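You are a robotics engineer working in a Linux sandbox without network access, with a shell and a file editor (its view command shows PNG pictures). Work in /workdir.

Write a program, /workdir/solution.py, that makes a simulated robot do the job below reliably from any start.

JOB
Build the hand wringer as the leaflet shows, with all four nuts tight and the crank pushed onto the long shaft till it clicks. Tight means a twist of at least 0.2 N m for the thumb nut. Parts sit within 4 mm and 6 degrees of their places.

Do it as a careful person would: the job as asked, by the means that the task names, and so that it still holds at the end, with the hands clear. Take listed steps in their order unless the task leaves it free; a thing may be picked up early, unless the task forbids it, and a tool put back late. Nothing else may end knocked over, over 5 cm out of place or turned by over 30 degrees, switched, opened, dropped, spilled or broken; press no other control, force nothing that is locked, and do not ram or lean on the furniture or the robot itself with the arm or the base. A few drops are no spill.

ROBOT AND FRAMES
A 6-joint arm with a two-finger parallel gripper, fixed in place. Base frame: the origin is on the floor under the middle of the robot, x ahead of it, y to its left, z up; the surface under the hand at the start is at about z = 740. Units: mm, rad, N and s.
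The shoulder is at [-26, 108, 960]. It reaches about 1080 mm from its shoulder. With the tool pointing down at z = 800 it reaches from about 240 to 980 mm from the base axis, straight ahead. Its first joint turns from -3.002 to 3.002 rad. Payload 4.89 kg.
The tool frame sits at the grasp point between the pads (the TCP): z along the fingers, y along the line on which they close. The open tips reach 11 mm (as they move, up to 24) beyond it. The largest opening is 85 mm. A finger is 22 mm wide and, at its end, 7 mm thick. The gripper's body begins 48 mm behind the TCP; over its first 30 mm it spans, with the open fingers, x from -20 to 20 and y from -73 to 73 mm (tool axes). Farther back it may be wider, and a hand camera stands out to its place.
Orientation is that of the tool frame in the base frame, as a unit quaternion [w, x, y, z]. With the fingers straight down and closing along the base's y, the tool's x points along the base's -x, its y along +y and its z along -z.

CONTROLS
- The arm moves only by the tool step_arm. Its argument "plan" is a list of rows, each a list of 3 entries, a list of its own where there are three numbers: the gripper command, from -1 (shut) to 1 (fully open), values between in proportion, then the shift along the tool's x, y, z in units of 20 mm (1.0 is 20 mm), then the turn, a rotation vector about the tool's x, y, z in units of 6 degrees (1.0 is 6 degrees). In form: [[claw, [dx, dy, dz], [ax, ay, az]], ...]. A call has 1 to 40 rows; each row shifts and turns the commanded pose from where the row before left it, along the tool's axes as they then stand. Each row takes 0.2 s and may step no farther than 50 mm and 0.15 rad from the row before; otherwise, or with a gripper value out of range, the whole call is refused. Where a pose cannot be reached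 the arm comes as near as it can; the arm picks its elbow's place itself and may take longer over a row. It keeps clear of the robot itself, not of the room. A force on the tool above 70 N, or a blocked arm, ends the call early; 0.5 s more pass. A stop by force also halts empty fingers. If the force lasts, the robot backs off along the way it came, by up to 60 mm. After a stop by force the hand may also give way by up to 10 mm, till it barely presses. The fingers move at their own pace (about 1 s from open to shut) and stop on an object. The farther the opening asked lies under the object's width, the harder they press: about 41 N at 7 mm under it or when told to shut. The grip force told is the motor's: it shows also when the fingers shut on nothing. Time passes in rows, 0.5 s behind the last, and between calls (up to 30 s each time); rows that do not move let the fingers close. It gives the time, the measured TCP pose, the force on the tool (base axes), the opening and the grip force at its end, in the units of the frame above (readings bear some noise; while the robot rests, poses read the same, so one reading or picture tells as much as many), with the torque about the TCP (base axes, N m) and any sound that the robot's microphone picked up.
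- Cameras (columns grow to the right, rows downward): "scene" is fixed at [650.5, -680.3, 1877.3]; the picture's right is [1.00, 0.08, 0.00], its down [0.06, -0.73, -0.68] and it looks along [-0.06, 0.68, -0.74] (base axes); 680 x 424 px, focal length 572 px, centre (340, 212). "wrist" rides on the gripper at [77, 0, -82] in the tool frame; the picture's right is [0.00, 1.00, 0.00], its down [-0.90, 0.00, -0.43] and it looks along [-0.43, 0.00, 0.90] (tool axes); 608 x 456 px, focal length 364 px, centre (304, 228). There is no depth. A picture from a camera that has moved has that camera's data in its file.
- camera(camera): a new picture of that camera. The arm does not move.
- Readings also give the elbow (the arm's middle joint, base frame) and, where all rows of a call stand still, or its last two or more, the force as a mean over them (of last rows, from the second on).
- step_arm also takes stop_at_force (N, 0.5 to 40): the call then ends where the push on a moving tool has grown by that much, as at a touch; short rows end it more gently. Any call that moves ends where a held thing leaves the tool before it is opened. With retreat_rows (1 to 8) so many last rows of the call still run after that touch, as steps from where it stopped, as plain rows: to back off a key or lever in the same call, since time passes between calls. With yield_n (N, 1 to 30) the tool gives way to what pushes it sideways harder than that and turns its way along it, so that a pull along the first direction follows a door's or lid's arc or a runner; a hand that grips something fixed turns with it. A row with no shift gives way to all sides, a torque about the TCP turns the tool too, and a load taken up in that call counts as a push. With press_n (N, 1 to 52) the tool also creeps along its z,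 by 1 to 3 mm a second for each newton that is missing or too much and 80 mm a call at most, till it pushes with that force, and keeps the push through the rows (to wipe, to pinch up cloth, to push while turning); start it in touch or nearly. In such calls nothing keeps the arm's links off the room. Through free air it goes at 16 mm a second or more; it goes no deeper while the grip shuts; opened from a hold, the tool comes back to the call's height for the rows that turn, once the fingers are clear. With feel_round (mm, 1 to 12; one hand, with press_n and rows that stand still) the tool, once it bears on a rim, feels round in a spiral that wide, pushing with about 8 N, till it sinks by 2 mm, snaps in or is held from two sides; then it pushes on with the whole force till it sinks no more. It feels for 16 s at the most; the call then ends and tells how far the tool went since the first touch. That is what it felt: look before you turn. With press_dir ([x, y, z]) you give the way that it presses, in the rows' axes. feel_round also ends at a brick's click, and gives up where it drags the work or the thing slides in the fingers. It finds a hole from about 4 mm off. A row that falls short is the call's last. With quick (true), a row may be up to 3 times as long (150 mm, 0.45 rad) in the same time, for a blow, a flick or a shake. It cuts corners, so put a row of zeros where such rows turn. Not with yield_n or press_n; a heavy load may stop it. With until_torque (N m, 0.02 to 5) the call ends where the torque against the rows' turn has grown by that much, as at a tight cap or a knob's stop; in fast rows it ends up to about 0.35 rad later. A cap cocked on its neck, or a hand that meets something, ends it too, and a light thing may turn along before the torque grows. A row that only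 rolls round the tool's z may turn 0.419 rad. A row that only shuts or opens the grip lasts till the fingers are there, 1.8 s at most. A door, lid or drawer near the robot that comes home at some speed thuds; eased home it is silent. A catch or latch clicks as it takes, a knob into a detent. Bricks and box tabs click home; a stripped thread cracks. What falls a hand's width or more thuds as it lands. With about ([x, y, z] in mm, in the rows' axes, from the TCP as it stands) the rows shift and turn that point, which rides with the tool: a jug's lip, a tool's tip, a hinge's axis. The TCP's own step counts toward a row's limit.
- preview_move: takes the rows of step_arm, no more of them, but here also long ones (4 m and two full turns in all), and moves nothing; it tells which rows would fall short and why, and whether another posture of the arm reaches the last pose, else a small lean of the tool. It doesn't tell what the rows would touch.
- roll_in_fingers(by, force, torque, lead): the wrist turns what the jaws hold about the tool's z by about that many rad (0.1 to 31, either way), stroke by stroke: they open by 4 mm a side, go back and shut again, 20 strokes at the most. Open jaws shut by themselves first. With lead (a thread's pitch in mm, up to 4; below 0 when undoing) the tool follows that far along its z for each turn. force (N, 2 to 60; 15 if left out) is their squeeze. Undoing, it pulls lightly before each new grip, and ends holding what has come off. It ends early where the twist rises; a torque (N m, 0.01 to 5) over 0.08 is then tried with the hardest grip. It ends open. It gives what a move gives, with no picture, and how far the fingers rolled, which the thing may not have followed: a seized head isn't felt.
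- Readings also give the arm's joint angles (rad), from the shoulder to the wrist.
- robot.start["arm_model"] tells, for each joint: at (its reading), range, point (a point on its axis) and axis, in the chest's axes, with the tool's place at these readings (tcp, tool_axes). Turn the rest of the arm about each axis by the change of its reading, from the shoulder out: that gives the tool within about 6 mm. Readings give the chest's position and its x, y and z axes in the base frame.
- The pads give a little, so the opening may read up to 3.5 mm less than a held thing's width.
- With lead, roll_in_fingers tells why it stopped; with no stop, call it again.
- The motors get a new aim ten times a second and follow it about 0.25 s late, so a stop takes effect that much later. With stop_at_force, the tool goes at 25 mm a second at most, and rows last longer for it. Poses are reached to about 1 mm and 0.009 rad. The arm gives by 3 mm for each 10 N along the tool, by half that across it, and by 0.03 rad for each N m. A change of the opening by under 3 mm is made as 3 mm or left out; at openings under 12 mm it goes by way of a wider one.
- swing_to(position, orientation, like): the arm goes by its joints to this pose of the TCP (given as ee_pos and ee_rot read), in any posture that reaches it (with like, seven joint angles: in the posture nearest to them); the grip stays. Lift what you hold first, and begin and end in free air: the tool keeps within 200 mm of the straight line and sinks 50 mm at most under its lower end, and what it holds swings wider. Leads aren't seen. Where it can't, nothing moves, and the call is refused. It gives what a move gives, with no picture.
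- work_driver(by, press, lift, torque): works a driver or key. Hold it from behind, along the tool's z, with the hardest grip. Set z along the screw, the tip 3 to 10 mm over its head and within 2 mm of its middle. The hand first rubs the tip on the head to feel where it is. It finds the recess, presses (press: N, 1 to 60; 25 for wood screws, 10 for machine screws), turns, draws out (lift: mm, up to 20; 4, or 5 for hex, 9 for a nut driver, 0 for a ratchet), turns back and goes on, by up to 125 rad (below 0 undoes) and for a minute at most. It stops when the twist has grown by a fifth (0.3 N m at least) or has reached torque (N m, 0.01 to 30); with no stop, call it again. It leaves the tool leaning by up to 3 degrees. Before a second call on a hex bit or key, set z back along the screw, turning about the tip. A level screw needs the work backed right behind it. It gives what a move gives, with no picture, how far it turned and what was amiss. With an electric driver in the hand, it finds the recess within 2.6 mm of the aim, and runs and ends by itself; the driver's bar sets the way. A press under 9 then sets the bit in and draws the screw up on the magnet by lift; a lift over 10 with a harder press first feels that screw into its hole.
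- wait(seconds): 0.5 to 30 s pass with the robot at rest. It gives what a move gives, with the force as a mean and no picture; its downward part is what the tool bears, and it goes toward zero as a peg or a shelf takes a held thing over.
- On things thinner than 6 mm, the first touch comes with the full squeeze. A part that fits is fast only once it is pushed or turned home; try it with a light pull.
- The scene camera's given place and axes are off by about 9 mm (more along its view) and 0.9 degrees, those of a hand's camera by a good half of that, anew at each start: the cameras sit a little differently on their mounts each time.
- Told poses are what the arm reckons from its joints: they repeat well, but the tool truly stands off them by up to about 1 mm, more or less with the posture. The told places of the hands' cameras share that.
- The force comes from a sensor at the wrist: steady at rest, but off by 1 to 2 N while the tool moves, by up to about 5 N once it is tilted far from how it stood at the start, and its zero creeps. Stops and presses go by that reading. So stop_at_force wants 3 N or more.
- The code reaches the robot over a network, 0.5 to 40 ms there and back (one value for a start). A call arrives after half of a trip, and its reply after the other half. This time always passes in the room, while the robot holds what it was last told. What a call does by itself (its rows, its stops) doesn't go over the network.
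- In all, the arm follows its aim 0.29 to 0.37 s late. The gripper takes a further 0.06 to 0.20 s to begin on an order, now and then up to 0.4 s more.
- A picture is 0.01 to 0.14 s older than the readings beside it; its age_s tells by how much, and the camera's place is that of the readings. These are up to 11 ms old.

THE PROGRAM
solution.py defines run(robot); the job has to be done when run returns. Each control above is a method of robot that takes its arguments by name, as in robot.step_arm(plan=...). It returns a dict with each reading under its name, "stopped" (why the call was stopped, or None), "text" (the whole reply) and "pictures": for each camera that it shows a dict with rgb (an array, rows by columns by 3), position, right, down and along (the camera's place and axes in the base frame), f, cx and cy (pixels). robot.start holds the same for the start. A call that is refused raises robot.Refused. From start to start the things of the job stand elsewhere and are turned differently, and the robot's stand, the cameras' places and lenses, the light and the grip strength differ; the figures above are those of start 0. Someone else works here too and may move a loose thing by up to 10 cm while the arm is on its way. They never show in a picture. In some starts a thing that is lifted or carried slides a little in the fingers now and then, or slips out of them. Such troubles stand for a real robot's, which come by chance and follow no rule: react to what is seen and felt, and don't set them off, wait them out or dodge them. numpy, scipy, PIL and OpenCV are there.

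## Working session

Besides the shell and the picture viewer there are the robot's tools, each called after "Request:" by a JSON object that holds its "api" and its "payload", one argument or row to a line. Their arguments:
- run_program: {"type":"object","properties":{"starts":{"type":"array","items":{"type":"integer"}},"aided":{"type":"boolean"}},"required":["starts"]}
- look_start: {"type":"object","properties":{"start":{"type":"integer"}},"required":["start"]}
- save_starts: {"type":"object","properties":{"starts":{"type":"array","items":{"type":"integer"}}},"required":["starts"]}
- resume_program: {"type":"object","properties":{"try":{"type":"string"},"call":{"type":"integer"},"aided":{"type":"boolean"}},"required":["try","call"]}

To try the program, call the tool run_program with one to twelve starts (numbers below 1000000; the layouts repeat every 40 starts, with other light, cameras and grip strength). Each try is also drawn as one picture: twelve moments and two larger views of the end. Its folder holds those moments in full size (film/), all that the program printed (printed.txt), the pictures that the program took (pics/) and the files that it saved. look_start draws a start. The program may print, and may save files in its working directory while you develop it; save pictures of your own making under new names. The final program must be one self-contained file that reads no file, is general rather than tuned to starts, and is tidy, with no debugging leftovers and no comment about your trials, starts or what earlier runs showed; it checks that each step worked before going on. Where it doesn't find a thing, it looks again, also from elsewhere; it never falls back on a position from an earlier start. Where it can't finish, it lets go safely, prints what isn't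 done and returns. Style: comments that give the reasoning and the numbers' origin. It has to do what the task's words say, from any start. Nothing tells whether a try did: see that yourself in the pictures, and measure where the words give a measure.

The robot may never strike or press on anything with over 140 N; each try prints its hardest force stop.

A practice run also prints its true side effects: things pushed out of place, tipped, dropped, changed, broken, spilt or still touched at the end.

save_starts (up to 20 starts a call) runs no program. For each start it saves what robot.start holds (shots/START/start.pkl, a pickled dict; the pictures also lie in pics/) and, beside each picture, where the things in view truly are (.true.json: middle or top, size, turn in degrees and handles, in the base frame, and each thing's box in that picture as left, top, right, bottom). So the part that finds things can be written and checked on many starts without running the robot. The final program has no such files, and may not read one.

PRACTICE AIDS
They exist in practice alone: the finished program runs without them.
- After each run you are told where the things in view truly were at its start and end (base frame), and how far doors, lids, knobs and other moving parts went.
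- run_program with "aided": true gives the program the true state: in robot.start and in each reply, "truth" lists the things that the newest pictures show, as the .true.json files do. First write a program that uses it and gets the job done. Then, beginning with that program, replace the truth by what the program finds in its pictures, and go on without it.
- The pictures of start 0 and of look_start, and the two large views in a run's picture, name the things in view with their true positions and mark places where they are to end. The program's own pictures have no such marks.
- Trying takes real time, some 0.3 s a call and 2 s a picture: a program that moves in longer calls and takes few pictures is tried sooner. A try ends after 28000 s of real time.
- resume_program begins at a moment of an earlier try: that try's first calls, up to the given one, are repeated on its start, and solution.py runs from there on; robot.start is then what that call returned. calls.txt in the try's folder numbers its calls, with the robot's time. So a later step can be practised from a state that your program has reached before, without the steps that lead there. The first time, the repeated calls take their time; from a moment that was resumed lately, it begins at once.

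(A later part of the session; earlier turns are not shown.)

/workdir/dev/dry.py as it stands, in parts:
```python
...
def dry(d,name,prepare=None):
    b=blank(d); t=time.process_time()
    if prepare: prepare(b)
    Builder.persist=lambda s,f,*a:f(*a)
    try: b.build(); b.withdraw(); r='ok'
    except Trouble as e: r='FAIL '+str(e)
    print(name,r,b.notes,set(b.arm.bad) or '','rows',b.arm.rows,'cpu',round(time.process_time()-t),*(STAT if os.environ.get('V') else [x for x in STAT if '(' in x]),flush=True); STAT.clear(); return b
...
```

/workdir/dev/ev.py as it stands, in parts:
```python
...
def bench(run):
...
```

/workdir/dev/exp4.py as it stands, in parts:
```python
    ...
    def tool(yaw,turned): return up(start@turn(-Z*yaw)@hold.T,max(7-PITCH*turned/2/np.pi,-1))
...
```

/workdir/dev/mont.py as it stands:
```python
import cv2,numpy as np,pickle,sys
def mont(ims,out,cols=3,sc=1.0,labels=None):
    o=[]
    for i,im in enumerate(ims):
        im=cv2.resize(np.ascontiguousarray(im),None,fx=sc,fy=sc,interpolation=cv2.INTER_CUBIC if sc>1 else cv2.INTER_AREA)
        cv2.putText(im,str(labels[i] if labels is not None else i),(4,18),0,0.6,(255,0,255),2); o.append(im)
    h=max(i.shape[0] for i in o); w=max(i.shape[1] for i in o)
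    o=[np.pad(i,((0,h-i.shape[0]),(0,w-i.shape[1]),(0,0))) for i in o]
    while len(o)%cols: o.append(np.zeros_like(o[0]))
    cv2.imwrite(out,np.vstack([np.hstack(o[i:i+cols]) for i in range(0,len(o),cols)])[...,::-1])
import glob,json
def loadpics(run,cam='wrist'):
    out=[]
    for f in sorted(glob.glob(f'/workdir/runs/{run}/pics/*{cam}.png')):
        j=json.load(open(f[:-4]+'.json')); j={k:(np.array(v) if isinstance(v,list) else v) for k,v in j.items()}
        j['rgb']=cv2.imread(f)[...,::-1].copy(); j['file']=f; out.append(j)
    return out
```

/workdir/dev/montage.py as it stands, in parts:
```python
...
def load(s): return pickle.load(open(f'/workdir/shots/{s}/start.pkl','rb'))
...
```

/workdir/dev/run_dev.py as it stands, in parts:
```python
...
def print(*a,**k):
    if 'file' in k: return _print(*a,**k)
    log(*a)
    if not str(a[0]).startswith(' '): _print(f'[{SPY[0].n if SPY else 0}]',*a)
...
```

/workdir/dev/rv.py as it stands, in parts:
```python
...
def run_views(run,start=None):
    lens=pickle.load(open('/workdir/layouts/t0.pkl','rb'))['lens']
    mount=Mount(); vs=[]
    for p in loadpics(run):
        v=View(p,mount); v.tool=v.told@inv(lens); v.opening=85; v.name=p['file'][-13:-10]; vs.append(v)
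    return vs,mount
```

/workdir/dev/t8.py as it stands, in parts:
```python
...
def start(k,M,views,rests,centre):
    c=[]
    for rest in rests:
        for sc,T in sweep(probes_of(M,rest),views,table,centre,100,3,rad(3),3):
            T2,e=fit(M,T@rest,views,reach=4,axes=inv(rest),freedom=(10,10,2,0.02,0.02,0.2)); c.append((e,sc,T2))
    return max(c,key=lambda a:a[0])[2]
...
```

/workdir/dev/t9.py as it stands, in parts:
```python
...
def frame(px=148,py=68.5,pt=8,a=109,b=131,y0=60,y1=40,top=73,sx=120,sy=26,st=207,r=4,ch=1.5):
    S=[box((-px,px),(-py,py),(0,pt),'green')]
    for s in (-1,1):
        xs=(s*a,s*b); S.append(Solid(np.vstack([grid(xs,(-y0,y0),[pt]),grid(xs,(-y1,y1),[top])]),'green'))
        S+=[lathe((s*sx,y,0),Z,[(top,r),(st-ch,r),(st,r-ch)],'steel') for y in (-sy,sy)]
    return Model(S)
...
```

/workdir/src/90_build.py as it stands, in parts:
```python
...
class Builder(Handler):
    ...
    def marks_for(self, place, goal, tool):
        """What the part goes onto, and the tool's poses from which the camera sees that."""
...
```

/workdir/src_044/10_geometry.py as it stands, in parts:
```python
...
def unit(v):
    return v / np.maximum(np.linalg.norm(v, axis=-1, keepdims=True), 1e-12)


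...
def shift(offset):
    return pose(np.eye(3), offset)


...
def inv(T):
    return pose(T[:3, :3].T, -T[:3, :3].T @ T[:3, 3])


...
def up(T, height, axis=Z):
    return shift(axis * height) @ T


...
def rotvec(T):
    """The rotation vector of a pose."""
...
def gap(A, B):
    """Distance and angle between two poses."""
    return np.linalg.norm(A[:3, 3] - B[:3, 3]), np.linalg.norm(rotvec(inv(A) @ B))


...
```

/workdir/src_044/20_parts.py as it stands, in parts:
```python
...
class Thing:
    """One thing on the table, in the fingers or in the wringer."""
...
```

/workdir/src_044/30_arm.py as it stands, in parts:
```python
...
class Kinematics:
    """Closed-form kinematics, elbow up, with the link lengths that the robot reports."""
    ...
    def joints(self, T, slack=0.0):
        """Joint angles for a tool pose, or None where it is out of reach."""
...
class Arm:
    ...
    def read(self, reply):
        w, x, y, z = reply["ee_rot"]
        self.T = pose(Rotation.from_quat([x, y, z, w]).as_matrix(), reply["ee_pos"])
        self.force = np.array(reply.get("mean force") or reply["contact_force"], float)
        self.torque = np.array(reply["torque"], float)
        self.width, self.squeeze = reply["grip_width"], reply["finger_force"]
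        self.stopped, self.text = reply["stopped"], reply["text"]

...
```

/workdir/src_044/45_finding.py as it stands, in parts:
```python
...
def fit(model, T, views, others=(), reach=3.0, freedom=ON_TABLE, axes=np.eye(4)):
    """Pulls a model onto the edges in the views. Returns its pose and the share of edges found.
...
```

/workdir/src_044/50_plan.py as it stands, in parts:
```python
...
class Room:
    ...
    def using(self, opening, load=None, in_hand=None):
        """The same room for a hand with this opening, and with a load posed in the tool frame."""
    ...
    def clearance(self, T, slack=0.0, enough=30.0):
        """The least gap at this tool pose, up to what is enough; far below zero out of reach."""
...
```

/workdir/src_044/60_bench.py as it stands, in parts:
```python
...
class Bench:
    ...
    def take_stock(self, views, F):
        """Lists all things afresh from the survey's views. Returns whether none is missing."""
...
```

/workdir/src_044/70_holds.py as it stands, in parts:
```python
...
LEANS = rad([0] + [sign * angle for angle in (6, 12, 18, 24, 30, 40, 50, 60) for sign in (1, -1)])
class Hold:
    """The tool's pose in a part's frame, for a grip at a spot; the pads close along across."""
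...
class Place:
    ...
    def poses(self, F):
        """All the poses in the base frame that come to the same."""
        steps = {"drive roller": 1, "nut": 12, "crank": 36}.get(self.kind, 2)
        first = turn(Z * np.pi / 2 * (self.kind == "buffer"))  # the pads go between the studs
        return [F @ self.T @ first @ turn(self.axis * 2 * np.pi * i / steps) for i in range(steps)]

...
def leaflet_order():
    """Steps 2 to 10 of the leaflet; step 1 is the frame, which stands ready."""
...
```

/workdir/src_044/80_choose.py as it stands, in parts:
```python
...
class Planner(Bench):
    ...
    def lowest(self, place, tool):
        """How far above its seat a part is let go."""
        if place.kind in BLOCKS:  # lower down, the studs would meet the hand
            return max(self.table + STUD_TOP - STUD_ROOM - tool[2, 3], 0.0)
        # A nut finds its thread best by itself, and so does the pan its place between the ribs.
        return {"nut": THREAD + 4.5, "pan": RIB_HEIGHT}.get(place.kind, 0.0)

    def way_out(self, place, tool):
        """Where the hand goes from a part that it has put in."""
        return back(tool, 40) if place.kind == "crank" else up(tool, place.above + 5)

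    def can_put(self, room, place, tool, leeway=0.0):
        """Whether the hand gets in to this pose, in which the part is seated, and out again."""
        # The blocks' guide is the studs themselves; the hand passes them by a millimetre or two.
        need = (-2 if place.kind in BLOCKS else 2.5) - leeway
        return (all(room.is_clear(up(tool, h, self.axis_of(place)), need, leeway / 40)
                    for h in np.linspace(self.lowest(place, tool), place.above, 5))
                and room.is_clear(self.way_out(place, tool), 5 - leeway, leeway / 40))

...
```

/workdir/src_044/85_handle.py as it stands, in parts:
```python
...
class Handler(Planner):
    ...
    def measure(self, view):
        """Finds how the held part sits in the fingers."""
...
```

```bash
cd /workdir && grep -n "def run_views" -A22 dev/rv.py; head -12 dev/rv.py; grep -n '"nut"' solution.py | sed -n 1,40p; grep -n "def room" -A16 solution.py; grep -n "^class Room" -A45 solution.py
```

```text
5:def run_views(run,start=None):
6-    lens=pickle.load(open('/workdir/layouts/t0.pkl','rb'))['lens']
7-    mount=Mount(); vs=[]
8-    for p in loadpics(run):
9-        v=View(p,mount); v.tool=v.told@inv(lens); v.opening=85; v.name=p['file'][-13:-10]; vs.append(v)
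10-    return vs,mount
"""views of a run that was made with the tidy build"""
from lib import *
from mont import loadpics
LENS=pose(np.c_[(0,1,0),(-0.9,0,-0.43),(-0.43,0,0.9)],(77,0,-82))
def run_views(run,start=None):
    lens=pickle.load(open('/workdir/layouts/t0.pkl','rb'))['lens']
    mount=Mount(); vs=[]
    for p in loadpics(run):
        v=View(p,mount); v.tool=v.told@inv(lens); v.opening=85; v.name=p['file'][-13:-10]; vs.append(v)
    return vs,mount
252:          "top bar": 12.0, "nut": 16.0, "pan": 26.0}
269:LEVEL["nut"] = LEVEL["top bar"] + HEIGHT["top bar"]
374:    "nut": Model([lathe((0, 0, 0), Z, [(5, 12.7), (16, 12.7)], "brass"),
380:       "upper block": 2, "buffer": 2, "top bar": 1, "nut": 4, "crank": 1}
385:           "lower block": rad([90, 180]), "nut": rad([50, 90, 180])}
695:         "green": "top bar", "brass": "nut"}
1115:    if kind in ("nut", "buffer"):
1334:UPRIGHT_LEAD = {"nut": 0.1, "lower block": -0.09}
1563:        spins = thing.kind in ("nut", "buffer") and abs(T[2, 2]) > 0.95
1630:LENGTH = {**dict.fromkeys(BLOCKS, 72.0), "buffer": 22.0, "nut": 25.5}  # along the part's x
1675:        if kind in ("nut", "buffer"):
1793:        self.ledges = {"pan": [], "buffer": [PIN_HEIGHT], "nut": [tips], "crank": [BORE_DEPTH],
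1802:        steps = {"drive roller": 1, "nut": 12, "crank": 36}.get(self.kind, 2)
1815:        return self.kind not in ("buffer", "nut") or abs(hold.lean) < rad(21)
1824:    nuts = [Place(f"{row} {side} nut", "nut", x * STUD_X, y * STUD_Y) for row, side, x, y in (
1866:        return {"nut": THREAD + 4.5, "pan": RIB_HEIGHT}.get(place.kind, 0.0)
1954:        yaws = np.arange(0, 2 * np.pi, rad(20 if kind == "nut" else 180)) if better(tilt) else [0]
2254:        wanted = {"top bar": 50, "buffer": 30, "nut": 35}.get(place.kind, 58)
2305:        seat, views = up(goal, THREAD * (place.kind == "nut")), [self.picture()]
2319:        if score < (FOUND - 0.1 if guided and place.kind != "nut" else SURE):
2516:        nuts = [place for place in self.places if place.kind == "nut"]
1372:    def room(self, *without):
1373-        return Room(self.arm.kinematics, self.others(self.held, *without), self.table, self.floor)
1374-
1375-    def inland(self, spots):
1376-        """How far spots lie from the table's edge."""
1377-        return self.off_table.query(spots * (1, 1, 0) + Z * self.table)[0]
1378-
1379-    def way_to(self, T):
1380-        """Poses of a clear way to T, or None."""
1381-        arm = self.arm
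1382-        room = self.room().using(max(arm.width, arm.opening), self.held and self.held.model,
1383-                                 self.in_hand)
1384-        route = Route(room, arm.aim, T)
1385-        poses = route.low(self.inland) if self.held else None
1386-        if poses is None:
1387-            poses = route.overhead(32 if self.held else 45)
1388-        return None if poses is None else poses + [T]
1133:class Room:
1134-    """The things that a move has to keep clear of, and the part that the fingers hold."""
1135-
1136-    SLACK = 0.17  # a move may begin beyond the joint limits that plans keep to, even stretched
1137-
1138-    def __init__(self, kinematics, things, table, floor=None):
1139-        """floor: a height to keep the whole hand above."""
1140-        self.kinematics, self.table, self.floor = kinematics, table, floor
1141-        skins = [carry(thing.T, thing.model.skin[0]) for thing in things]
1142-        self.tree = cKDTree(np.vstack(skins + [np.zeros((1, 3))]), balanced_tree=False)
1143-        self.hand = hand_spheres(FULL_OPENING)
1144-
1145-    def using(self, opening, load=None, in_hand=None):
1146-        """The same room for a hand with this opening, and with a load posed in the tool frame."""
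1147-        room = copy.copy(self)
1148-        room.hand = hand_spheres(round(opening))
1149-        if load is not None:
1150-            points = carry(in_hand, load.skin[0])
1151-            points = points[np.unique(np.round(points / 6), axis=0, return_index=True)[1]]
1152-            room.hand = np.vstack([room.hand, np.c_[points, np.full(len(points), 1.0)]])
1153-        return room
1154-
1155-    def clearance(self, T, slack=0.0, enough=30.0):
1156-        """The least gap at this tool pose, up to what is enough; far below zero out of reach."""
1157-        q = self.kinematics.joints(T, slack)
1158-        if q is None:
1159-            return -1000.0
1160-        spheres = np.vstack([np.c_[carry(T, self.hand[:, :3]), self.hand[:, 3]],
1161-                             self.kinematics.spheres(q)])
1162-        above = spheres[:, 2] - spheres[:, 3] - (self.floor or self.table)
1163-        # Pads and load work right at the table, whose height is known far better than any place.
1164-        above[spheres[:, 3] < 5] += 10
1165-        least, sizes = min(above.min(), enough), np.digitize(spheres[:, 3], (5, 16))
1166-        for size in range(3):  # by size, since the search is the faster the shorter its reach
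1167-            centres, radii = np.hsplit(spheres[sizes == size], [3])
1168-            reach = max(least + radii.max(), 0.1)
1169-            distances = self.tree.query(centres, distance_upper_bound=reach)[0]
1170-            least = min(least, (distances - radii[:, 0]).min())
1171-        return least
1172-
1173-    def is_clear(self, T, margin, slack=0.0):
1174-        return self.clearance(T, slack, margin) >= margin
1175-
1176-    def raised(self, T, height):
1177-        """The pose lifted to a height, and drawn towards the base as far as the reach demands."""
1178-        lifted = shift(Z * max(height - T[2, 3], 0)) @ T
```

```bash
cd /workdir && sed -n 1670,1684p solution.py; cat dev/lib.py | head -30; python - <<'E'
import pickle
d=pickle.load(open('/workdir/layouts/t13.pkl','rb')); print(d.keys())
E
```

```text
def holds_on(kind):
    """Yields (a turn of the part, a hold on the part so turned)."""
    same = np.eye(4)
    for lean in LEANS:
        if kind in ("nut", "buffer"):
            # A high grip passes over the frame's plate where a part lies close to it.
            for ground, spare, cost in ((0, 16, 0), (0, 8, 0.15), (PLATE_TOP, 10, 0.5)):
                hold = Hold(Z * 10, Y, LENGTH[kind], lean, ground, cost, spare)
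                if ground and abs(lean) > rad(13):
                    continue
                for yaw in np.arange(0, 2 * np.pi, rad(15)):
                    yield turn(Z * yaw), hold
        if kind == "upper block":  # by its pin, which leaves the hand any yaw and the arm higher
            for yaw in np.arange(0, 2 * np.pi, rad(30)):
import glob,pickle,sys,time,json
sys.path.insert(0,'/workdir/dev')
for f in sorted(glob.glob('/workdir/src/*.py')):
    exec(compile(open(f).read(),f,'exec'))
from mont import mont
np.set_printoptions(precision=2,suppress=True,linewidth=170)
SURVEYS=[0,3,4,6,12,13,16,26,29,30,34,37]
def load_survey(s):
    d=pickle.load(open(f'/workdir/runs/010_start{s}/survey.pkl','rb'))
    mount=Mount(); vs=[]
    for v in d['views']:
        T=v['told']
        pic=dict(rgb=v['rgb'],right=T[:3,0],down=T[:3,1],along=T[:3,2],position=T[:3,3],f=None,cx=304,cy=228)
        st=pickle.load(open(f'/workdir/shots/{s}/start.pkl','rb')) if not vs else st
        w=st['pictures']['wrist']; pic.update(f=w['f'],cx=w['cx'],cy=w['cy'])
        vs.append(View(pic,mount,v['tool'],v['opening']))
    return d['F'],vs,mount,st
def truth(s):
    out={}
    for c in ('scene','wrist'):
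        j=json.load(open(f'/workdir/shots/{s}/pics/000_{c}.true.json'))
        yield j
NAMES={'lower bearing block':'lower block','middle bearing block':'middle block','upper bearing block':'upper block','rubber buffer':'buffer','thumb nut':'nut','drip pan':'pan','wringer crank':'crank'}
def true_things(s):
    out=[]
    for j in truth(s):
        for t in j['things']:
            k=NAMES.get(t['name'],t['name'])
            if any(o[0]==k and np.linalg.norm(o[1]-t['centre'])<5 for o in out): continue
            out.append((k,np.array(t['centre']),t['yaw']))
dict_keys(['things', 'table', 'hull', 'lens', 'K', 'aim'])
```

Request:
{"api": "save_starts", "payload": {
  "starts": [173]
}}

```text
shots/173: start.pkl, pics/000_scene.true.json, pics/000_wrist.true.json
```

```bash
cd /workdir && cat > dev/t69.py <<'E'
from ev import *
import types
run='044_start173'
b0,vs,F,d,mis=bench(run); b0.take_stock(vs,F); F=b0.frame.T
allv,m=run_views(run); m.error=vs[0].mount.error
st=pickle.load(open('/workdir/shots/173/start.pkl','rb'))
b=Builder.__new__(Builder); b.__dict__.update(b0.__dict__); b.floor=None
b.arm=types.SimpleNamespace(kinematics=Kinematics(st))
b.places=leaflet_order()
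b.things=[b.frame]+[Thing(p.kind,F@p.T) for p in b.places if p.kind not in('nut','crank')]
place=[p for p in b.places if p.kind=='nut'][0]
for v in allv:
    if v.name in('350','368','385','403','421'):
        L=inv(F)@v.tool
        best=min(((Hold(Z*10,Y,25.5,l),g) for l in LEANS for g in place.poses(F)),key=lambda hg:gap(hg[1]@hg[0].T,v.tool)[1])
        hold,goal=best; b.hold=hold; b.in_hand=inv(hold.T); b.held=Thing('nut',v.tool@b.in_hand); v.opening=24.5
        b.measure(v)
        dev=hold.T@b.in_hand
        room=b.room().using(hold.width+8)
        print(v.name,'lean',round(np.degrees(hold.lean)),'shift',dev[:3,3],'tilt',np.degrees(rotvec(dev)))
        for name,seated in(('planned',goal@hold.T),('measured',goal@inv(b.in_hand))):
            out=b.way_out(place,seated); q=b.arm.kinematics.joints(out,0.3)
            print('   ',name,'ok',b.can_put(room,place,seated,3.5),'elbow',round(q[2],3),'clear',[round(room.clearance(up(seated,h),0.0875),1) for h in np.linspace(b.lowest(place,seated),place.above+5,5)])
E
cd dev && python t69.py
```

```text
350 lean 0 shift [ 0.27 -0.5   0.08] tilt [ 0.   -0.34 -0.01]
    planned ok True elbow 0.164 clear [np.float64(13.2), np.float64(14.6), np.float64(18.8), np.float64(24.2), 30.0]
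    measured ok True elbow 0.11 clear [np.float64(12.7), np.float64(14.1), np.float64(18.3), np.float64(23.8), 30.0]
368 lean 0 shift [ 0.36 -0.48  0.46] tilt [-0.03 -0.32 -0.02]
    planned ok True elbow 0.164 clear [np.float64(13.2), np.float64(14.6), np.float64(18.8), np.float64(24.2), 30.0]
    measured ok True elbow 0.126 clear [np.float64(12.7), np.float64(14.0), np.float64(18.1), np.float64(23.5), np.float64(29.8)]
385 lean 0 shift [ 0.36 -0.47  0.4 ] tilt [ 0.06 -0.28 -0.01]
    planned ok True elbow 0.164 clear [np.float64(13.2), np.float64(14.6), np.float64(18.8), np.float64(24.2), 30.0]
    measured ok True elbow 0.129 clear [np.float64(12.7), np.float64(14.0), np.float64(18.1), np.float64(23.6), np.float64(29.9)]
403 lean 0 shift [-0.27 -0.49  0.1 ] tilt [ 0.04 -0.32  0.01]
    planned ok True elbow 0.164 clear [np.float64(13.2), np.float64(14.6), np.float64(18.8), np.float64(24.2), 30.0]
    measured ok True elbow 0.091 clear [np.float64(12.7), np.float64(14.1), np.float64(18.3), np.float64(23.8), 30.0]
421 lean 0 shift [ 0.13 -0.51  0.22] tilt [-0.   -0.39  0.01]
    planned ok True elbow 0.164 clear [np.float64(13.2), np.float64(14.6), np.float64(18.8), np.float64(24.2), 30.0]
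    measured ok True elbow 0.095 clear [np.float64(12.7), np.float64(14.1), np.float64(18.2), np.float64(23.7), np.float64(30.0)]
```

```bash
cd /workdir && python - <<'E'
s=open('dev/t69.py').read()
s=s.replace("        for name,seated in(('planned',goal@hold.T),('measured',goal@inv(b.in_hand))):",
"""        marks,_=b.marks_for(place,goal,up(goal@inv(b.in_hand),place.above))
        fits=[(mk,*fit(mk.model,mk.T,[v],[b.held],2.0,(2,2,0,0,0,0))) for mk in marks]
        off=np.mean([T[:3,3]-mk.T[:3,3] for mk,T,s in fits],0); print('    stud offset',off,[round(s,2) for _,_,s in fits])
        for name,seated in(('planned',goal@hold.T),('measured',shift(off)@goal@inv(b.in_hand))):""")
open('dev/t69.py','w').write(s)
E
cd dev && python t69.py | sed 's/np.float64//g'
```

```text
350 lean 0 shift [ 0.27 -0.5   0.08] tilt [ 0.   -0.34 -0.01]
    stud offset [1.39 2.66 0.  ] [(0.76)]
    planned ok True elbow 0.164 clear [(13.2), (14.6), (18.8), (24.2), 30.0]
    measured ok False elbow 0.0 clear [(11.7), (13.3), (17.7), (23.3), -1000.0]
368 lean 0 shift [ 0.36 -0.48  0.46] tilt [-0.03 -0.32 -0.02]
    stud offset [1.35 2.31 0.  ] [(0.74)]
    planned ok True elbow 0.164 clear [(13.2), (14.6), (18.8), (24.2), 30.0]
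    measured ok False elbow 0.0 clear [(12.0), (13.4), (17.6), (23.1), -1000.0]
385 lean 0 shift [ 0.36 -0.47  0.4 ] tilt [ 0.06 -0.28 -0.01]
    stud offset [1.82 2.4  0.  ] [(0.73)]
    planned ok True elbow 0.164 clear [(13.2), (14.6), (18.8), (24.2), 30.0]
    measured ok False elbow 0.0 clear [(12.3), (13.7), (17.9), (23.4), -1000.0]
403 lean 0 shift [-0.27 -0.49  0.1 ] tilt [ 0.04 -0.32  0.01]
    stud offset [0.42 0.28 0.  ] [(0.68)]
    planned ok True elbow 0.164 clear [(13.2), (14.6), (18.8), (24.2), 30.0]
    measured ok False elbow 0.061 clear [(12.7), (14.2), (18.4), (23.9), -1000.0]
421 lean 0 shift [ 0.13 -0.51  0.22] tilt [-0.   -0.39  0.01]
    stud offset [0.42 0.36 0.  ] [(0.69)]
    planned ok True elbow 0.164 clear [(13.2), (14.6), (18.8), (24.2), 30.0]
    measured ok False elbow 0.064 clear [(12.7), (14.1), (18.3), (23.8), -1000.0]
```

```bash
cd /workdir && sed -n 1828,2016p solution.py; ls src dev | tr '\n' ' '; cat dev/sub.py; cat build.sh
```

```text
            *pair("middle block"), Place("pressure roller", "pressure roller"),
            *pair("upper block"), *pair("buffer"), Place("top bar", "top bar"), *nuts,
            Place("crank", "crank", SHAFT_END - BORE_DEPTH)]


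# --------------------------------------------------------------------------------------------
# Choosing a hold
# --------------------------------------------------------------------------------------------

STAND_OFF = 75.0  # from this far back the camera sees a whole block past the fingers
STUD_ROOM = 78.0  # the studs pass beside the fingers up to here behind the TCP


class Planner(Bench):
    def __init__(self, robot):
        super().__init__(robot)
        self.places = leaflet_order()
        self.failed = []  # the tool's poses in grips that did not work

    def can_take(self, room, T, hold):
        """Whether the hand gets to this grip on a part at T, and away with the part."""
        grip = T @ hold.T
        if self.arm.kinematics.joints(grip) is None or any(
                np.all(np.less(gap(grip, failed), (3, 0.1))) for failed in self.failed):
            return False
        opened, shut = room.using(hold.opening), room.using(hold.width)
        return (all(opened.is_clear(back(grip, d), hold.margin + d / 12)
                    for d in (0, 15, 35, STAND_OFF))
                and all(shut.is_clear(up(grip, d), hold.margin) for d in (0, 15, LIFT)))

    def axis_of(self, place):
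        return self.frame.T[:3, :3] @ place.axis

    def lowest(self, place, tool):
        """How far above its seat a part is let go."""
        if place.kind in BLOCKS:  # lower down, the studs would meet the hand
            return max(self.table + STUD_TOP - STUD_ROOM - tool[2, 3], 0.0)
        # A nut finds its thread best by itself, and so does the pan its place between the ribs.
        return {"nut": THREAD + 4.5, "pan": RIB_HEIGHT}.get(place.kind, 0.0)

    def way_out(self, place, tool):
        """Where the hand goes from a part that it has put in."""
        return back(tool, 40) if place.kind == "crank" else up(tool, place.above + 5)

    def can_put(self, room, place, tool, leeway=0.0):
        """Whether the hand gets in to this pose, in which the part is seated, and out again."""
        # The blocks' guide is the studs themselves; the hand passes them by a millimetre or two.
        need = (-2 if place.kind in BLOCKS else 2.5) - leeway
        return (all(room.is_clear(up(tool, h, self.axis_of(place)), need, leeway / 40)
                    for h in np.linspace(self.lowest(place, tool), place.above, 5))
                and room.is_clear(self.way_out(place, tool), 5 - leeway, leeway / 40))

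    def goal_for(self, room, place, hold):
        """The pose of the place that the hand best reaches with this hold, or None."""
        if not place.suits(hold):
            return None
        room = room.using(hold.width + 8)
        goals = [goal for goal in place.poses(self.frame.T)
                 if self.can_put(room, place, goal @ hold.T)]

        def cost(goal):  # the wrist little turned; the crank's arm hanging as low as may be
            return 0.1 * abs(self.arm.kinematics.joints(goal @ hold.T, 0.2)[5]) - goal[2, 2]

        return min(goals, key=cost, default=None)

    def options(self, things):
        """(thing, its pose, hold) for all holds in reach: upright ones first, and those that
        turn the wrist least."""
        kinematics, options = self.arm.kinematics, []
        for thing in things:
            for turned, hold in [] if thing.tumbled else HOLDS[thing.kind]:
                q = kinematics.joints(thing.T @ turned @ hold.T)
                if q is not None:
                    options.append((hold.cost + 0.03 * abs(q[5]), (thing, thing.T @ turned, hold)))
        return [option for _, option in sorted(options, key=lambda option: option[0])]

    def plan(self, place):
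        """(thing, its pose, hold, goal) to bring a part straight to a place, or None."""
        room = lru_cache(maxsize=None)(self.room)
        goal = lru_cache(maxsize=None)(lambda thing, hold: self.goal_for(room(thing), place, hold))
        for thing, T, hold in self.options(self.loose(place.kind)):
            if (place.suits(hold) and self.can_take(room(thing), T, hold)
                    and goal(thing, hold) is not None):
                return thing, T, hold, goal(thing, hold)
        return None

    def stack_before(self, place):
        """The parts that are still to go in ahead of a place, as they will sit."""
        return [Thing(other.kind, self.frame.T @ other.T)
                for other in self.places[:self.places.index(place)] if other.thing is None]

    def stranded(self):
        """Yields (thing, place) for the parts that the growing stack would put out of reach."""
        for kind, place in {place.kind: place for place in self.places}.items():
            room = Room(self.arm.kinematics, self.fixed() + self.stack_before(place), self.table)
            for thing in self.loose(kind):
                if not any(self.can_take(room, T, hold) for _, T, hold in self.options([thing])):
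                    yield thing, place

    def plan_move(self, thing, place):
        """(thing, its pose, hold, spot) to move a part to where the hold that its place needs
        gets at it, or None."""
        room = self.room(thing)
        later = Room(self.arm.kinematics, self.others(thing) + self.stack_before(place), self.table)
        fits = lru_cache(maxsize=None)(lambda hold: self.goal_for(later, place, hold) is not None)
        wanted = sorted(((turned, hold) for turned, hold in HOLDS[thing.kind]
                         if hold.cost < 0.6 and fits(hold)), key=lambda pair: pair[1].cost)
        handy = lru_cache(maxsize=None)(lambda i: any(
            self.can_take(later, spots[i] @ turned, hold) for turned, hold in wanted[:24]))
        spots = list(self.free_spots(later, thing.kind, thing.T)) if wanted else []
        takeable = (option for option in self.options([thing]) if self.can_take(room, *option[1:]))
        for _, T, hold in itertools.islice(takeable, 12):
            for i, spot in enumerate(spots):
                if self.can_take(room, spot, hold) and handy(i):
                    return thing, T, hold, spot
        return None

    def plan_righting(self, thing):
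        """(thing, its pose, hold, spot) to turn a tumbled part a quarter towards upright, or else
        to bring it as it lies to where there is room for that; or None."""
        kind, room, tilt = thing.kind, self.room(thing), np.arccos(np.clip(thing.T[2, 2], -1, 1))

        def better(tilt):
            return np.pi / 2 if tilt > rad(135) else 0

        # What lies upside down may be tipped over to either side, and a nut to any side.
        yaws = np.arange(0, 2 * np.pi, rad(20 if kind == "nut" else 180)) if better(tilt) else [0]
        poses = [thing.T @ turn(Z * yaw) for yaw in yaws]
        for after in (better(tilt), tilt):
            # Where the part is not yet upright, the two plainest holds are to do the next turn.
            following = list(turning_holds(kind, after, better(after)))[:2]
            for hold in turning_holds(kind, tilt, after):
                T = next((T for T in poses if self.can_take(room, T, hold)), None)
                if T is None:
                    continue
                for spot in self.free_spots(room, kind, T @ turn(X * (after - tilt))):
                    if self.can_take(room, spot, hold) and (
                            not after or any(self.can_take(room, spot, h) for h in following)):
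                        return thing, T, hold, spot
        return None

    def plan_rescue(self, thing):
        """(thing, its pose, hold, spot) to bring a small part to a free spot as it lies, in any
        hold at all; or None."""
        room = self.room(thing)

        def works(T, hold):
            return hold.tips(T) > self.table + 1.5 and self.can_take(room, T, hold)

        def merit(hold):  # room for the hand, and a grip near the part's middle
            pads = carry(hold.T, Z * (tip_reach(hold.width) - PINCH))
            return (room.using(hold.opening).clearance(thing.T @ hold.T, enough=5)
                    - 0.2 * np.linalg.norm(pads - thing.model.middle))

        holds = list(itertools.islice((h for h in chance_holds(thing) if works(thing.T, h)), 100))
        spots = list(itertools.islice(self.free_spots(room, thing.kind, thing.T), 150))
        return next(((thing, thing.T, hold, spot) for hold in sorted(holds, key=merit, reverse=True)
                     for spot in spots if works(spot, hold)), None)

    def free_spots(self, room, kind, T):
        """Yields poses on the table for a part that lies about as in T: first those that are
        roomy, well in reach, far from the table's edge and near."""
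        def spare(points, limit):
            return np.minimum(*(tree.query(points, distance_upper_bound=limit)[0]
                                for tree in (room.tree, self.off_table))).clip(0, limit)

        model, resting = MODELS[kind], levelled(kind, T)
        spots = carry(self.frame.T, grid(np.arange(-550, 551, 25), np.arange(-250, 251, 25), [0]))
        out = np.linalg.norm((spots - self.arm.kinematics.base)[:, :2], axis=1)
        way = sum(np.linalg.norm(spots - end[:3, 3], axis=1) for end in (T, self.frame.T))
        cost = (np.maximum(abs(out - 650) - 150, 0) / 2
                + np.maximum(150 - self.inland(spots), 0) / 3
                + way / 12 - spare(spots + Z * 10, model.size + 60))
        resting[:3, 3] -= (*carry(resting, model.middle)[:2],
                           carry(resting, model.corners)[:, 2].min())
        for i in np.argsort(cost)[:160:2]:
            for yaw in sorted(rad(np.arange(-150, 181, 30)), key=abs):
                spot = flat(*spots[i], yaw) @ resting
                if spare(carry(spot, model.skin[0][::5]), 21).min() > 20:
                    yield spot


# --------------------------------------------------------------------------------------------
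# Taking parts and putting them down
# --------------------------------------------------------------------------------------------

# How far a part may sit from where it was gripped (tool axes): as a rule by the arm's millimetre.
# If it slides, it goes along the pads and turns between them, but hardly any other way.
AS_GRIPPED, SLID = (1, 0.5, 1, 0.01, 0.015, 0.01), (4, 0.5, 4, 0.01, 0.1, 0.01)
dev: askew.pkl askew.py ba0.pkl ba0.py base.py drops.py dry.py ev.py exp1.py exp2.py exp3.py exp4.py exp5.py exp6.py exp7.py far1.pkl far2.pkl full.py gain.py holes.py inhand.py inject.py jit.py lib.py lint.py mk.sh mklayouts.py mkstate.py mkstates.py mont.py montage.py nolow.pkl nolow.py probe.py replay.py res1.py res2.py rescue.py run_dev.py rv.py screws.py stat.py stat2.py stock0.pkl stock12.pkl stock13.pkl stock16.pkl stock26.pkl stock29.pkl stock3.pkl stock30.pkl stock34.pkl stock37.pkl stock4.pkl stock6.pkl sub.py surv.py survey_run.py t1.py t10.py t11.py t12.py t13.py t14.py t15.py t16.py t17.py t18.py t19.py t2.py t20.py t21.py t22.py t23.py t24.py t3.py t30.py t31.py t32.py t33.py t34.py t35.py t36.py t37.py t38.py t4.py t40.py t41.py t42.py t43.py t44.py t45.py t46.py t47.py t48.py t49.py t5.py t50.py t51.py t52.py t53.py t54.py t55.py t56.py t57.py t58.py t59.py t6.py t60.py t61.py t62.py t63.py t64.py t65.py t66.py t67.py t68.py t69.py t7.py t8.py t9.py top.py tri.py tumble.py  src: 00_head.py 10_geometry.py 20_parts.py 30_arm.py 40_vision.py 45_finding.py 50_plan.py 60_bench.py 70_holds.py 80_choose.py 85_handle.py 90_build.py 99_run.py def sub(path, old, new, count=1):
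    s=open(path).read(); assert s.count(old)>=1, (path, old); open(path,'w').write(s.replace(old,new,count))
#!/bin/bash
cd /workdir; python - "$@" <<'PY'
import glob,sys
parts=[open(f).read().strip('\n') for f in sorted(glob.glob('src/*.py'))+sys.argv[1:]]
open('solution.py','w').write('\n\n\n'.join(parts)+'\n')
PY
python -m py_compile solution.py && wc -l solution.py
```

```bash
cd /workdir && grep -l "layouts/" dev/*.py; for f in $(grep -l "layouts/" dev/*.py); do echo "$f: $(head -1 $f)"; done; nproc
```

```text
dev/ev.py
dev/jit.py
dev/mklayouts.py
dev/mkstates.py
dev/rv.py
dev/t21.py
dev/t22.py
dev/t23.py
dev/t24.py
dev/t40.py
dev/t42.py
dev/t57.py
dev/t58.py
dev/t59.py
dev/ev.py: """survey on all saved tries, against the truth"""
dev/jit.py: """dry runs with parts shoved about at random, and tumbled"""
dev/mklayouts.py: from lib import *
dev/mkstates.py: from lib import *
dev/rv.py: """views of a run that was made with the tidy build"""
dev/t21.py: from dry import *
dev/t22.py: from dry import *
dev/t23.py: from lib import *
dev/t24.py: from dry import *
dev/t40.py: from dry import *
dev/t42.py: from dry import *
dev/t57.py: """can a part that was moved still be taken?"""
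dev/t58.py: from dry import *
dev/t59.py: from dry import *
2
```

```bash
cd /workdir && cat dev/dry.py; cat dev/jit.py; grep -n "def follow" -A60 solution.py
```

```text
"""Planner dry run: ideal robot, no pictures.  usage: dry.py state0.pkl ..."""
from lib import *
import os,traceback
class Fake:
    class Refused(Exception): pass
def blank(d):
    b=Builder.__new__(Builder); a=Arm.__new__(Arm); a.robot=b.robot=Fake(); a.kinematics=Kinematics.__new__(Kinematics); a.kinematics.__dict__.update(d['K'])
    a.T=a.aim=d['aim']; a.opening=a.width=85; a.grasp=None; a.heard='snap'; a.stopped=None; a.squeeze=30; a.torque=np.zeros(3); a.force=np.zeros(3); b.arm=a; a.rows=0; a.bad=[]
    b.table=d['table']; b.lens=d['lens']; b.floor=None; b.held=b.in_hand=b.lost_at=None; b.failed=[]; b.things=[]
    for k,T,l in d['things']:
        t=Thing(k,T); t.loose=l; b.things.append(t)
    b.frame=[t for t in b.things if t.kind=='frame'][0]; b.off_table=cKDTree(d['off'] if 'off' in d else carry(b.frame.T,grid(np.arange(-700,700,15),[-285,-300,-330],[0]))); b.places=leaflet_order(); b.notes=[]; return b
def follow(self,poses,**k):
    for A,B in zip([self.aim]+poses,poses):
        d,ang=gap(A,B); st=inv(A)@B; roll=d<1e-6 and np.linalg.norm(rotvec(st)[:2])<1e-8
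        if d>50 or ang>(0.419 if roll else 0.15): self.bad.append(f'row {d:.0f} {ang:.2f}')
        if self.kinematics.joints(B,0.09) is None: self.bad.append('reach '+'/'.join(f.name for f in traceback.extract_stack()[-5:-1])+str(np.round(self.kinematics.joints(B,0.5),2) if self.kinematics.joints(B,0.5) is not None else ''))
    self.rows+=len(poses)+3; self.T=self.aim=poses[-1]; self.heard='snap'; self.width=self.opening if self.opening>self.hw else self.hw
    self.stopped='torque' if k.get('until_torque') and self.opening==0 else None
    return True
Arm.follow=follow; Arm.hw=0
def picture(self):
    if self.held: self.held.T=self.arm.T@self.in_hand
Bench.picture=picture; Bench.shows=lambda s,v,t:unit((s.arm.T@s.lens)[:3,3]-t.middle)[2]>0.55; Bench.check_way_up=lambda *a:None; Bench.review=lambda s,v:None; Handler.measure=lambda s,v:None
import lib; lib.fit=lambda m,T,*a,**k:(T,0.9)
_take=Handler.take
def take(self,thing,T,hold):
    self.arm.hw=hold.width
    if hold.cost>0.45: self.notes.append(f'{thing.kind}:{np.degrees(hold.lean):.0f}°')
    return _take(self,thing,T,hold)
Handler.take=take
_sd=Handler.set_down
def set_down(self,spot):
    self.notes.append(f'MOVE {self.held.kind}'); _sd(self,spot)
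Handler.set_down=set_down
_sf=Builder.stroke_for
def stroke_for(self,place):
    r=_sf(self,place); self.arm.hw=24; n=f'span{np.degrees(r[0]):.0f}/{np.degrees(r[2].lean):.0f}'
    if r[2].lean or r[0]<rad(200): self.notes+=[n]*(n not in self.notes)
    return r
Builder.stroke_for=stroke_for
_low=Route.low; STAT=[]
def low(self,inland):
    t=time.process_time(); r=_low(self,inland); A,B=self.A,self.B; room=self.room
    if A[2,3]<=room.lowered(A,A[:3,3],70)[2,3]:
        if r is None: STAT.append(f'NOLOW({time.process_time()-t:.0f}s)')
        else:
            h=np.array([T[2,3]-room.lowered(T,T[:3,3],0)[2,3] for T in r+[B]]); lowr=int((h<80).sum()); foot=(r+[B])[max(lowr-1,0)]
            STAT.append(f'{lowr}/{len(h)-lowr}:{np.linalg.norm((foot-B)[:2,3]):.0f}e{inland(foot[:3,3]):.0f}'+(f'({time.process_time()-t:.0f}s)' if time.process_time()-t>1 else ''))
    return r
Route.low=low
Builder.survey=lambda s:None
def tighten(self,nuts):
    for _ in range(2): [self.screw(p,1.75,True) for p in nuts]
    self.tight=True
Builder.tighten=tighten
def dry(d,name,prepare=None):
    b=blank(d); t=time.process_time()
    if prepare: prepare(b)
    Builder.persist=lambda s,f,*a:f(*a)
    try: b.build(); b.withdraw(); r='ok'
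    except Trouble as e: r='FAIL '+str(e)
    print(name,r,b.notes,set(b.arm.bad) or '','rows',b.arm.rows,'cpu',round(time.process_time()-t),*(STAT if os.environ.get('V') else [x for x in STAT if '(' in x]),flush=True); STAT.clear(); return b
if __name__=='__main__':
    for f in sys.argv[1:]: dry(pickle.load(open(f,'rb')),f.split('/')[-2] if 'state' in f else f)
"""dry runs with parts shoved about at random, and tumbled"""
from dry import *
def prep(seed):
    def f(b):
        g=np.random.default_rng(seed); loose=[t for t in b.things if t.loose and t.kind not in ROLLERS]; b.log=[]
        for t in g.choice(loose,4,replace=False):
            for _ in range(100):
                a=g.uniform(0,6.28); r=g.uniform(30,100); rest=np.eye(4)
                T=shift(t.T[:3,3]+r*np.array([np.cos(a),np.sin(a),0]))@turn(Z*g.uniform(-.5,.5))@pose(t.T[:3,:3],(0,0,0))
                if t.kind in TUMBLES and g.random()<0.4: tilt=g.choice(TUMBLES[t.kind]); T=T@lying(t.kind,tilt)
                P=carry(T,t.model.skin[0]); room=b.room(t)
                if room.tree.query(P)[0].min()>5 and carry(inv(b.frame.T),P)[:,1].min()>-260 and np.linalg.norm((T[:3,3]-b.arm.kinematics.base)[:2])<1000 and not any(Thing(t.kind,T).overlaps(o) for o in b.others(t)):
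                    t.T=T; 
                    if t.tumbled: b.notes.append(f'<{t.kind} {np.degrees(tilt):.0f} at {np.round((inv(b.frame.T)@T)[:2,3])}>')
                    break
    return f
if __name__=='__main__':
  for s in map(int,sys.argv[1:]):
    dry(pickle.load(open(f'/workdir/layouts/t{s%40}.pkl','rb')),s,prep(s))
586:    def follow(self, poses, **options):
587-        """One row to each pose. Returns False if a stop ended the move early."""
588-        for first in range(0, len(poses), self.MAX_ROWS):
589-            way = [self.aim] + poses[first:first + self.MAX_ROWS]
590-            claw = float(np.clip(2 * self.opening / FULL_OPENING - 1, -1, 1))
591-            steps = [inv(A) @ B for A, B in zip(way, way[1:])]
592-            plan = [[claw, np.round(step[:3, 3] / 20, 7).tolist(),
593-                     np.round(rotvec(step) / rad(6), 7).tolist()] for step in steps]
594-            try:
595-                self.read(self.robot.step_arm(plan=plan, **options))
596-            except self.robot.Refused as refusal:
597-                raise Trouble(f"a move was refused ({refusal})") from None
598-            self.heard += " ".join(line for line in self.text.splitlines() if "heard" in line)
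599-            kept = self.reckon(way)
600-            if self.grasp and ("left the tool" in self.text
601-                               or self.width < self.grasp - min(3, self.grasp / 2)):
602-                self.grasp = None
603-                raise Slip("the part has left the fingers")
604-            if self.stopped or not kept:
605-                return False
606-        return True
607-
608-    def reckon(self, way):
609-        """Keeps track of the commanded pose, from which the rows count but which is not told.
610-
611-        A Kalman filter: since rows go along the tool's axes, a tenth of a degree that is reckoned
612-        wrongly grows to a millimetre on a long move. Returns whether the tool kept to the way.
613-        """
614-        self.aim = way[-1]
615-        if self.stopped:  # it is left on the line of a row, as far along as the tool got
616-            passed = [(blend(A, B, t), twist(A, B)) for A, B in zip(way, way[1:])
617-                      for t in np.linspace(0, 1, 11) if np.any(A != B)] or [(self.aim, np.zeros(6))]
618-            self.aim, row = min(passed,
619-                                key=lambda p: np.linalg.norm(twist(p[0], self.T) / self.NOISE))
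620-            self.doubt = self.doubt + 9 * np.outer(row, row)
621-        spreading = np.eye(6)
622-        spreading[:3, 3:] = np.cross(np.eye(3), self.aim[:3, 3] - way[0][:3, 3]).T
623-        self.doubt = spreading @ self.doubt @ spreading.T + np.diag((self.NOISE / 6) ** 2)
624-        # The arm gives by 0.3 mm for each N and by 0.03 rad for each N m.
625-        noise = self.NOISE + np.repeat([0.3 * np.linalg.norm(self.force),
626-                                        0.03 * np.linalg.norm(self.torque)], 3)
627-        miss, spread = twist(self.aim, self.T), self.doubt + np.diag(noise ** 2)
628-        if "now the measured one" in self.text or np.any(abs(miss) > 5 * np.sqrt(np.diag(spread))):
629-            self.aim, self.doubt = self.T, np.diag((2 * noise) ** 2)
630-            return False
631-        gain = self.doubt @ np.linalg.inv(spread)
632-        step, self.doubt = gain @ miss, self.doubt - gain @ self.doubt
633-        self.aim = pose((turn(step[3:]) @ self.aim)[:3, :3], self.aim[:3, 3] + step[:3])
634-        return True
635-
636-    def towards(self, T, step):
637-        """Poses on the straight way to T, at most step apart."""
638-        distance, angle = gap(self.aim, T)
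639-        count = max(1, int(np.ceil(max(distance / step, angle / 0.1))))
640-        return [blend(self.aim, T, (i + 1) / count) for i in range(count)]
641-
642-    def line(self, T, step=15.0, **options):
643-        return self.follow(self.towards(T, step) + [T, T], **options)
644-
645-    def set_opening(self, opening):
646-        self.opening, self.grasp = opening, None
```

```bash
cd /workdir && cat > dev/t70.py <<'E'
"""reach that plans leave in reserve"""
from dry import *
_s=Builder.sight
def sight(self,place,goal):
    sl=_s(self,place,goal); out=unit((goal[:3,3]-self.arm.kinematics.base)*(1,1,0)); K=self.arm.kinematics
    def ok(d):
        T=shift(out*d)@sl.seated
        return all(K.joints(P,3.5/40) is not None for P in (up(T,self.lowest(place,T),sl.axis),up(T,place.above,sl.axis),self.way_out(place,T)))
    r=next((d for d in range(0,13) if not ok(d)),None)
    if r is not None: self.notes.append(f'RES {place.name} {r-1}mm lean {np.degrees(self.hold.lean):.0f}')
    return sl
Builder.sight=sight
for s in range(int(sys.argv[1]),40,2): dry(pickle.load(open(f'/workdir/layouts/t{s}.pkl','rb')),s)
E
cd dev && (timeout 560 python t70.py 0 > /tmp/a0.txt & timeout 560 python t70.py 1 > /tmp/a1.txt; wait); sort -n /tmp/a0.txt /tmp/a1.txt | cut -c1-420
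```

```text
0 ok []  rows 6138 cpu 37 41/10:130e204(3s) 30/13:90e202(3s) 32/15:130e405(2s) 24/15:130e223(4s) 52/19:170e466(4s)
1 ok []  rows 6227 cpu 37 41/11:170e67(4s) 30/13:90e202(2s) 30/15:130e318(3s) 32/14:130e405(2s) 38/15:130e366(1s) 29/15:130e192(2s) 24/15:130e203(2s)
2 ok []  rows 6145 cpu 35 34/8:90e327(1s) 32/13:90e202(3s) 32/15:130e368(3s) 28/15:130e405(2s) 34/15:130e314(3s) 19/15:130e203(2s)
3 ok ['pan:18°']  rows 6090 cpu 31 31/13:90e202(2s) 36/17:210e169(2s) 34/15:130e268(2s) 38/15:90e375(1s) 32/15:130e316(2s) 36/16:170e345(2s)
4 ok ['RES crank 9mm lean -12']  rows 6301 cpu 45 34/9:90e424(3s) 30/13:90e202(3s) 36/15:130e268(5s) 34/15:130e415(3s) 36/15:130e314(2s) 29/15:130e192(2s) 40/16:170e463(4s) 40/17:210e439(2s)
5 ok ['MOVE middle block', 'MOVE upper block']  rows 6297 cpu 42 23/9:130e464(2s) 31/13:90e202(3s) 38/15:130e197(4s) 32/14:130e405(2s) 30/15:130e266(4s) 32/14:90e314(1s) 40/14:90e425(1s) 36/14:90e186(2s)
6 ok ['top bar:6°']  rows 6069 cpu 45 31/7:50e384(1s) 30/13:90e202(3s) 28/14:130e405(2s) 46/15:130e447(4s) 28/16:170e164(6s) 38/17:170e462(6s) 28/17:210e142(4s)
7 ok []  rows 6140 cpu 31 29/13:90e202(3s) 32/16:130e406(2s) 24/16:130e224(2s) 24/18:170e190(1s)
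8 ok ['pan:-24°', 'MOVE pan', 'RES right upper block 7mm lean 12']  rows 6214 cpu 35 31/10:130e107(2s) 33/16:170e197(2s) 26/16:170e128(4s) 30/15:130e315(1s) 23/18:250e285(1s) 34/16:170e346(1s)
9 ok []  rows 6095 cpu 35 40/9:130e107(2s) 30/13:90e202(3s) 30/14:90e351(1s) 32/16:130e405(1s) 28/15:130e223(2s) 24/17:170e189(3s) 32/17:210e146(4s)
10 ok ['pan:-30°', 'MOVE pan']  rows 6300 cpu 40 37/10:90e244(2s) 30/14:90e202(1s) 32/14:90e195(2s) 29/16:130e224(1s) 27/16:170e164(1s) NOLOW(5s)
11 ok []  rows 6080 cpu 44 33/11:170e407(3s) 36/14:130e415(2s) 32/15:130e266(5s) 36/17:130e368(3s) 34/13:90e375(1s) 26/15:130e316(2s) 40/15:130e364(3s) 27/19:250e439(5s) 26/14:90e199(1s)
12 ok ['upper block:-12°', 'MOVE upper block', 'buffer:-30°', 'MOVE buffer']  rows 6363 cpu 44 31/13:170e407(2s) 30/13:90e202(3s) 36/15:130e317(2s) 28/16:130e405(1s) 30/15:130e267(3s) 42/0:0e106(4s) 28/15:130e223(3s) 24/17:170e189(3s) 27/15:130e202(2s)
13 ok ['buffer:-40°', 'MOVE buffer', 'pan:12°', 'RES back left nut 4mm lean 6', 'RES back right nut 10mm lean 6']  rows 6326 cpu 27 43/12:130e204(2s) 32/15:90e195(1s) 27/16:170e164(1s)
14 ok []  rows 6126 cpu 35 27/17:170e504(2s) 30/13:90e202(2s) 44/17:130e438(3s) 32/15:130e405(2s) 36/15:130e364(3s) 20/18:210e444(1s)
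15 ok ['pan:-30°', 'MOVE pan']  rows 6282 cpu 34 35/10:130e107(3s) 30/14:90e202(2s) 28/16:170e128(3s) 37/19:170e165(2s) 21/18:250e285(1s)
16 ok ['upper block:-40°', 'MOVE upper block', 'pan:-24°', 'RES right upper block 7mm lean 12']  rows 6336 cpu 34 39/10:130e107(2s) NOLOW(3s) 30/15:130e165(2s) 24/15:130e223(1s) 23/18:250e285(1s) 34/16:170e281(1s)
17 ok ['MOVE upper block']  rows 6219 cpu 37 NOLOW(2s) 30/13:90e202(3s) 36/16:90e381(1s) 32/17:130e405(2s) 32/15:130e316(2s) 36/16:170e280(2s) 25/17:210e205(2s)
18 ok ['pan:12°', 'MOVE middle block', 'RES right upper block 7mm lean 12', 'nut:-40°', 'MOVE nut']  rows 6615 cpu 41 40/11:130e204(3s) 26/15:130e165(2s) 21/15:130e224(1s) NOLOW(3s) 23/18:250e284(1s) 23/18:170e189(1s)
19 ok []  rows 6068 cpu 29 33/11:130e367(2s) 30/13:90e202(2s) 38/13:90e368(1s) 38/17:130e437(2s) 23/14:90e192(1s) 16/15:130e202(1s)
20 ok ['pan:-6°', 'RES left middle block 11mm lean 0', 'RES back left nut 3mm lean 6', 'span150/-6', 'RES back right nut 6mm lean 0']  rows 6521 cpu 29 NOLOW(3s) 30/17:210e206(1s) 26/19:210e90(3s)
21 ok ['buffer:-40°', 'MOVE buffer', 'pan:-24°', 'MOVE lower block']  rows 6398 cpu 44 43/0:0e181(3s) 41/10:130e107(2s) NOLOW(3s) 29/13:90e202(2s) 38/15:90e375(1s) 26/15:130e315(2s) 26/15:130e224(3s) 34/15:130e344(1s) 20/21:170e445(1s)
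22 ok ['pan:-6°', 'middle block:6°', 'MOVE middle block']  rows 6222 cpu 33 NOLOW(2s) 30/13:90e202(2s) 30/15:130e268(1s) 28/17:130e405(1s) 22/17:210e169(3s) 18/17:170e189(2s)
23 ok []  rows 6157 cpu 41 39/10:130e107(2s) 30/13:90e202(3s) 36/15:130e267(4s) 28/16:130e405(2s) 40/16:130e197(2s) 32/16:170e195(3s) 34/17:170e189(3s) 26/15:130e202(2s)
24 ok []  rows 6094 cpu 25 25/13:90e202(2s) 38/13:90e375(1s) 25/15:130e193(2s)
25 ok ['MOVE middle block']  rows 6222 cpu 38 38/9:90e147(1s) 29/13:90e202(3s) 32/16:130e405(2s) 34/14:90e351(1s) 34/17:210e196(6s) 32/15:130e314(2s) 34/15:130e174(2s)
26 ok ['pan:-40°', 'MOVE pan', 'RES right upper block 6mm lean 12']  rows 6186 cpu 38 33/10:130e107(2s) 26/15:130e165(2s) 28/15:130e224(1s) 22/18:250e284(1s) 36/16:170e345(1s) NOLOW(3s)
27 ok []  rows 6098 cpu 32 29/13:90e202(3s) 30/15:130e317(2s) 36/16:130e367(2s) 32/17:130e405(2s) 21/17:170e189(2s) 34/15:130e202(1s)
```

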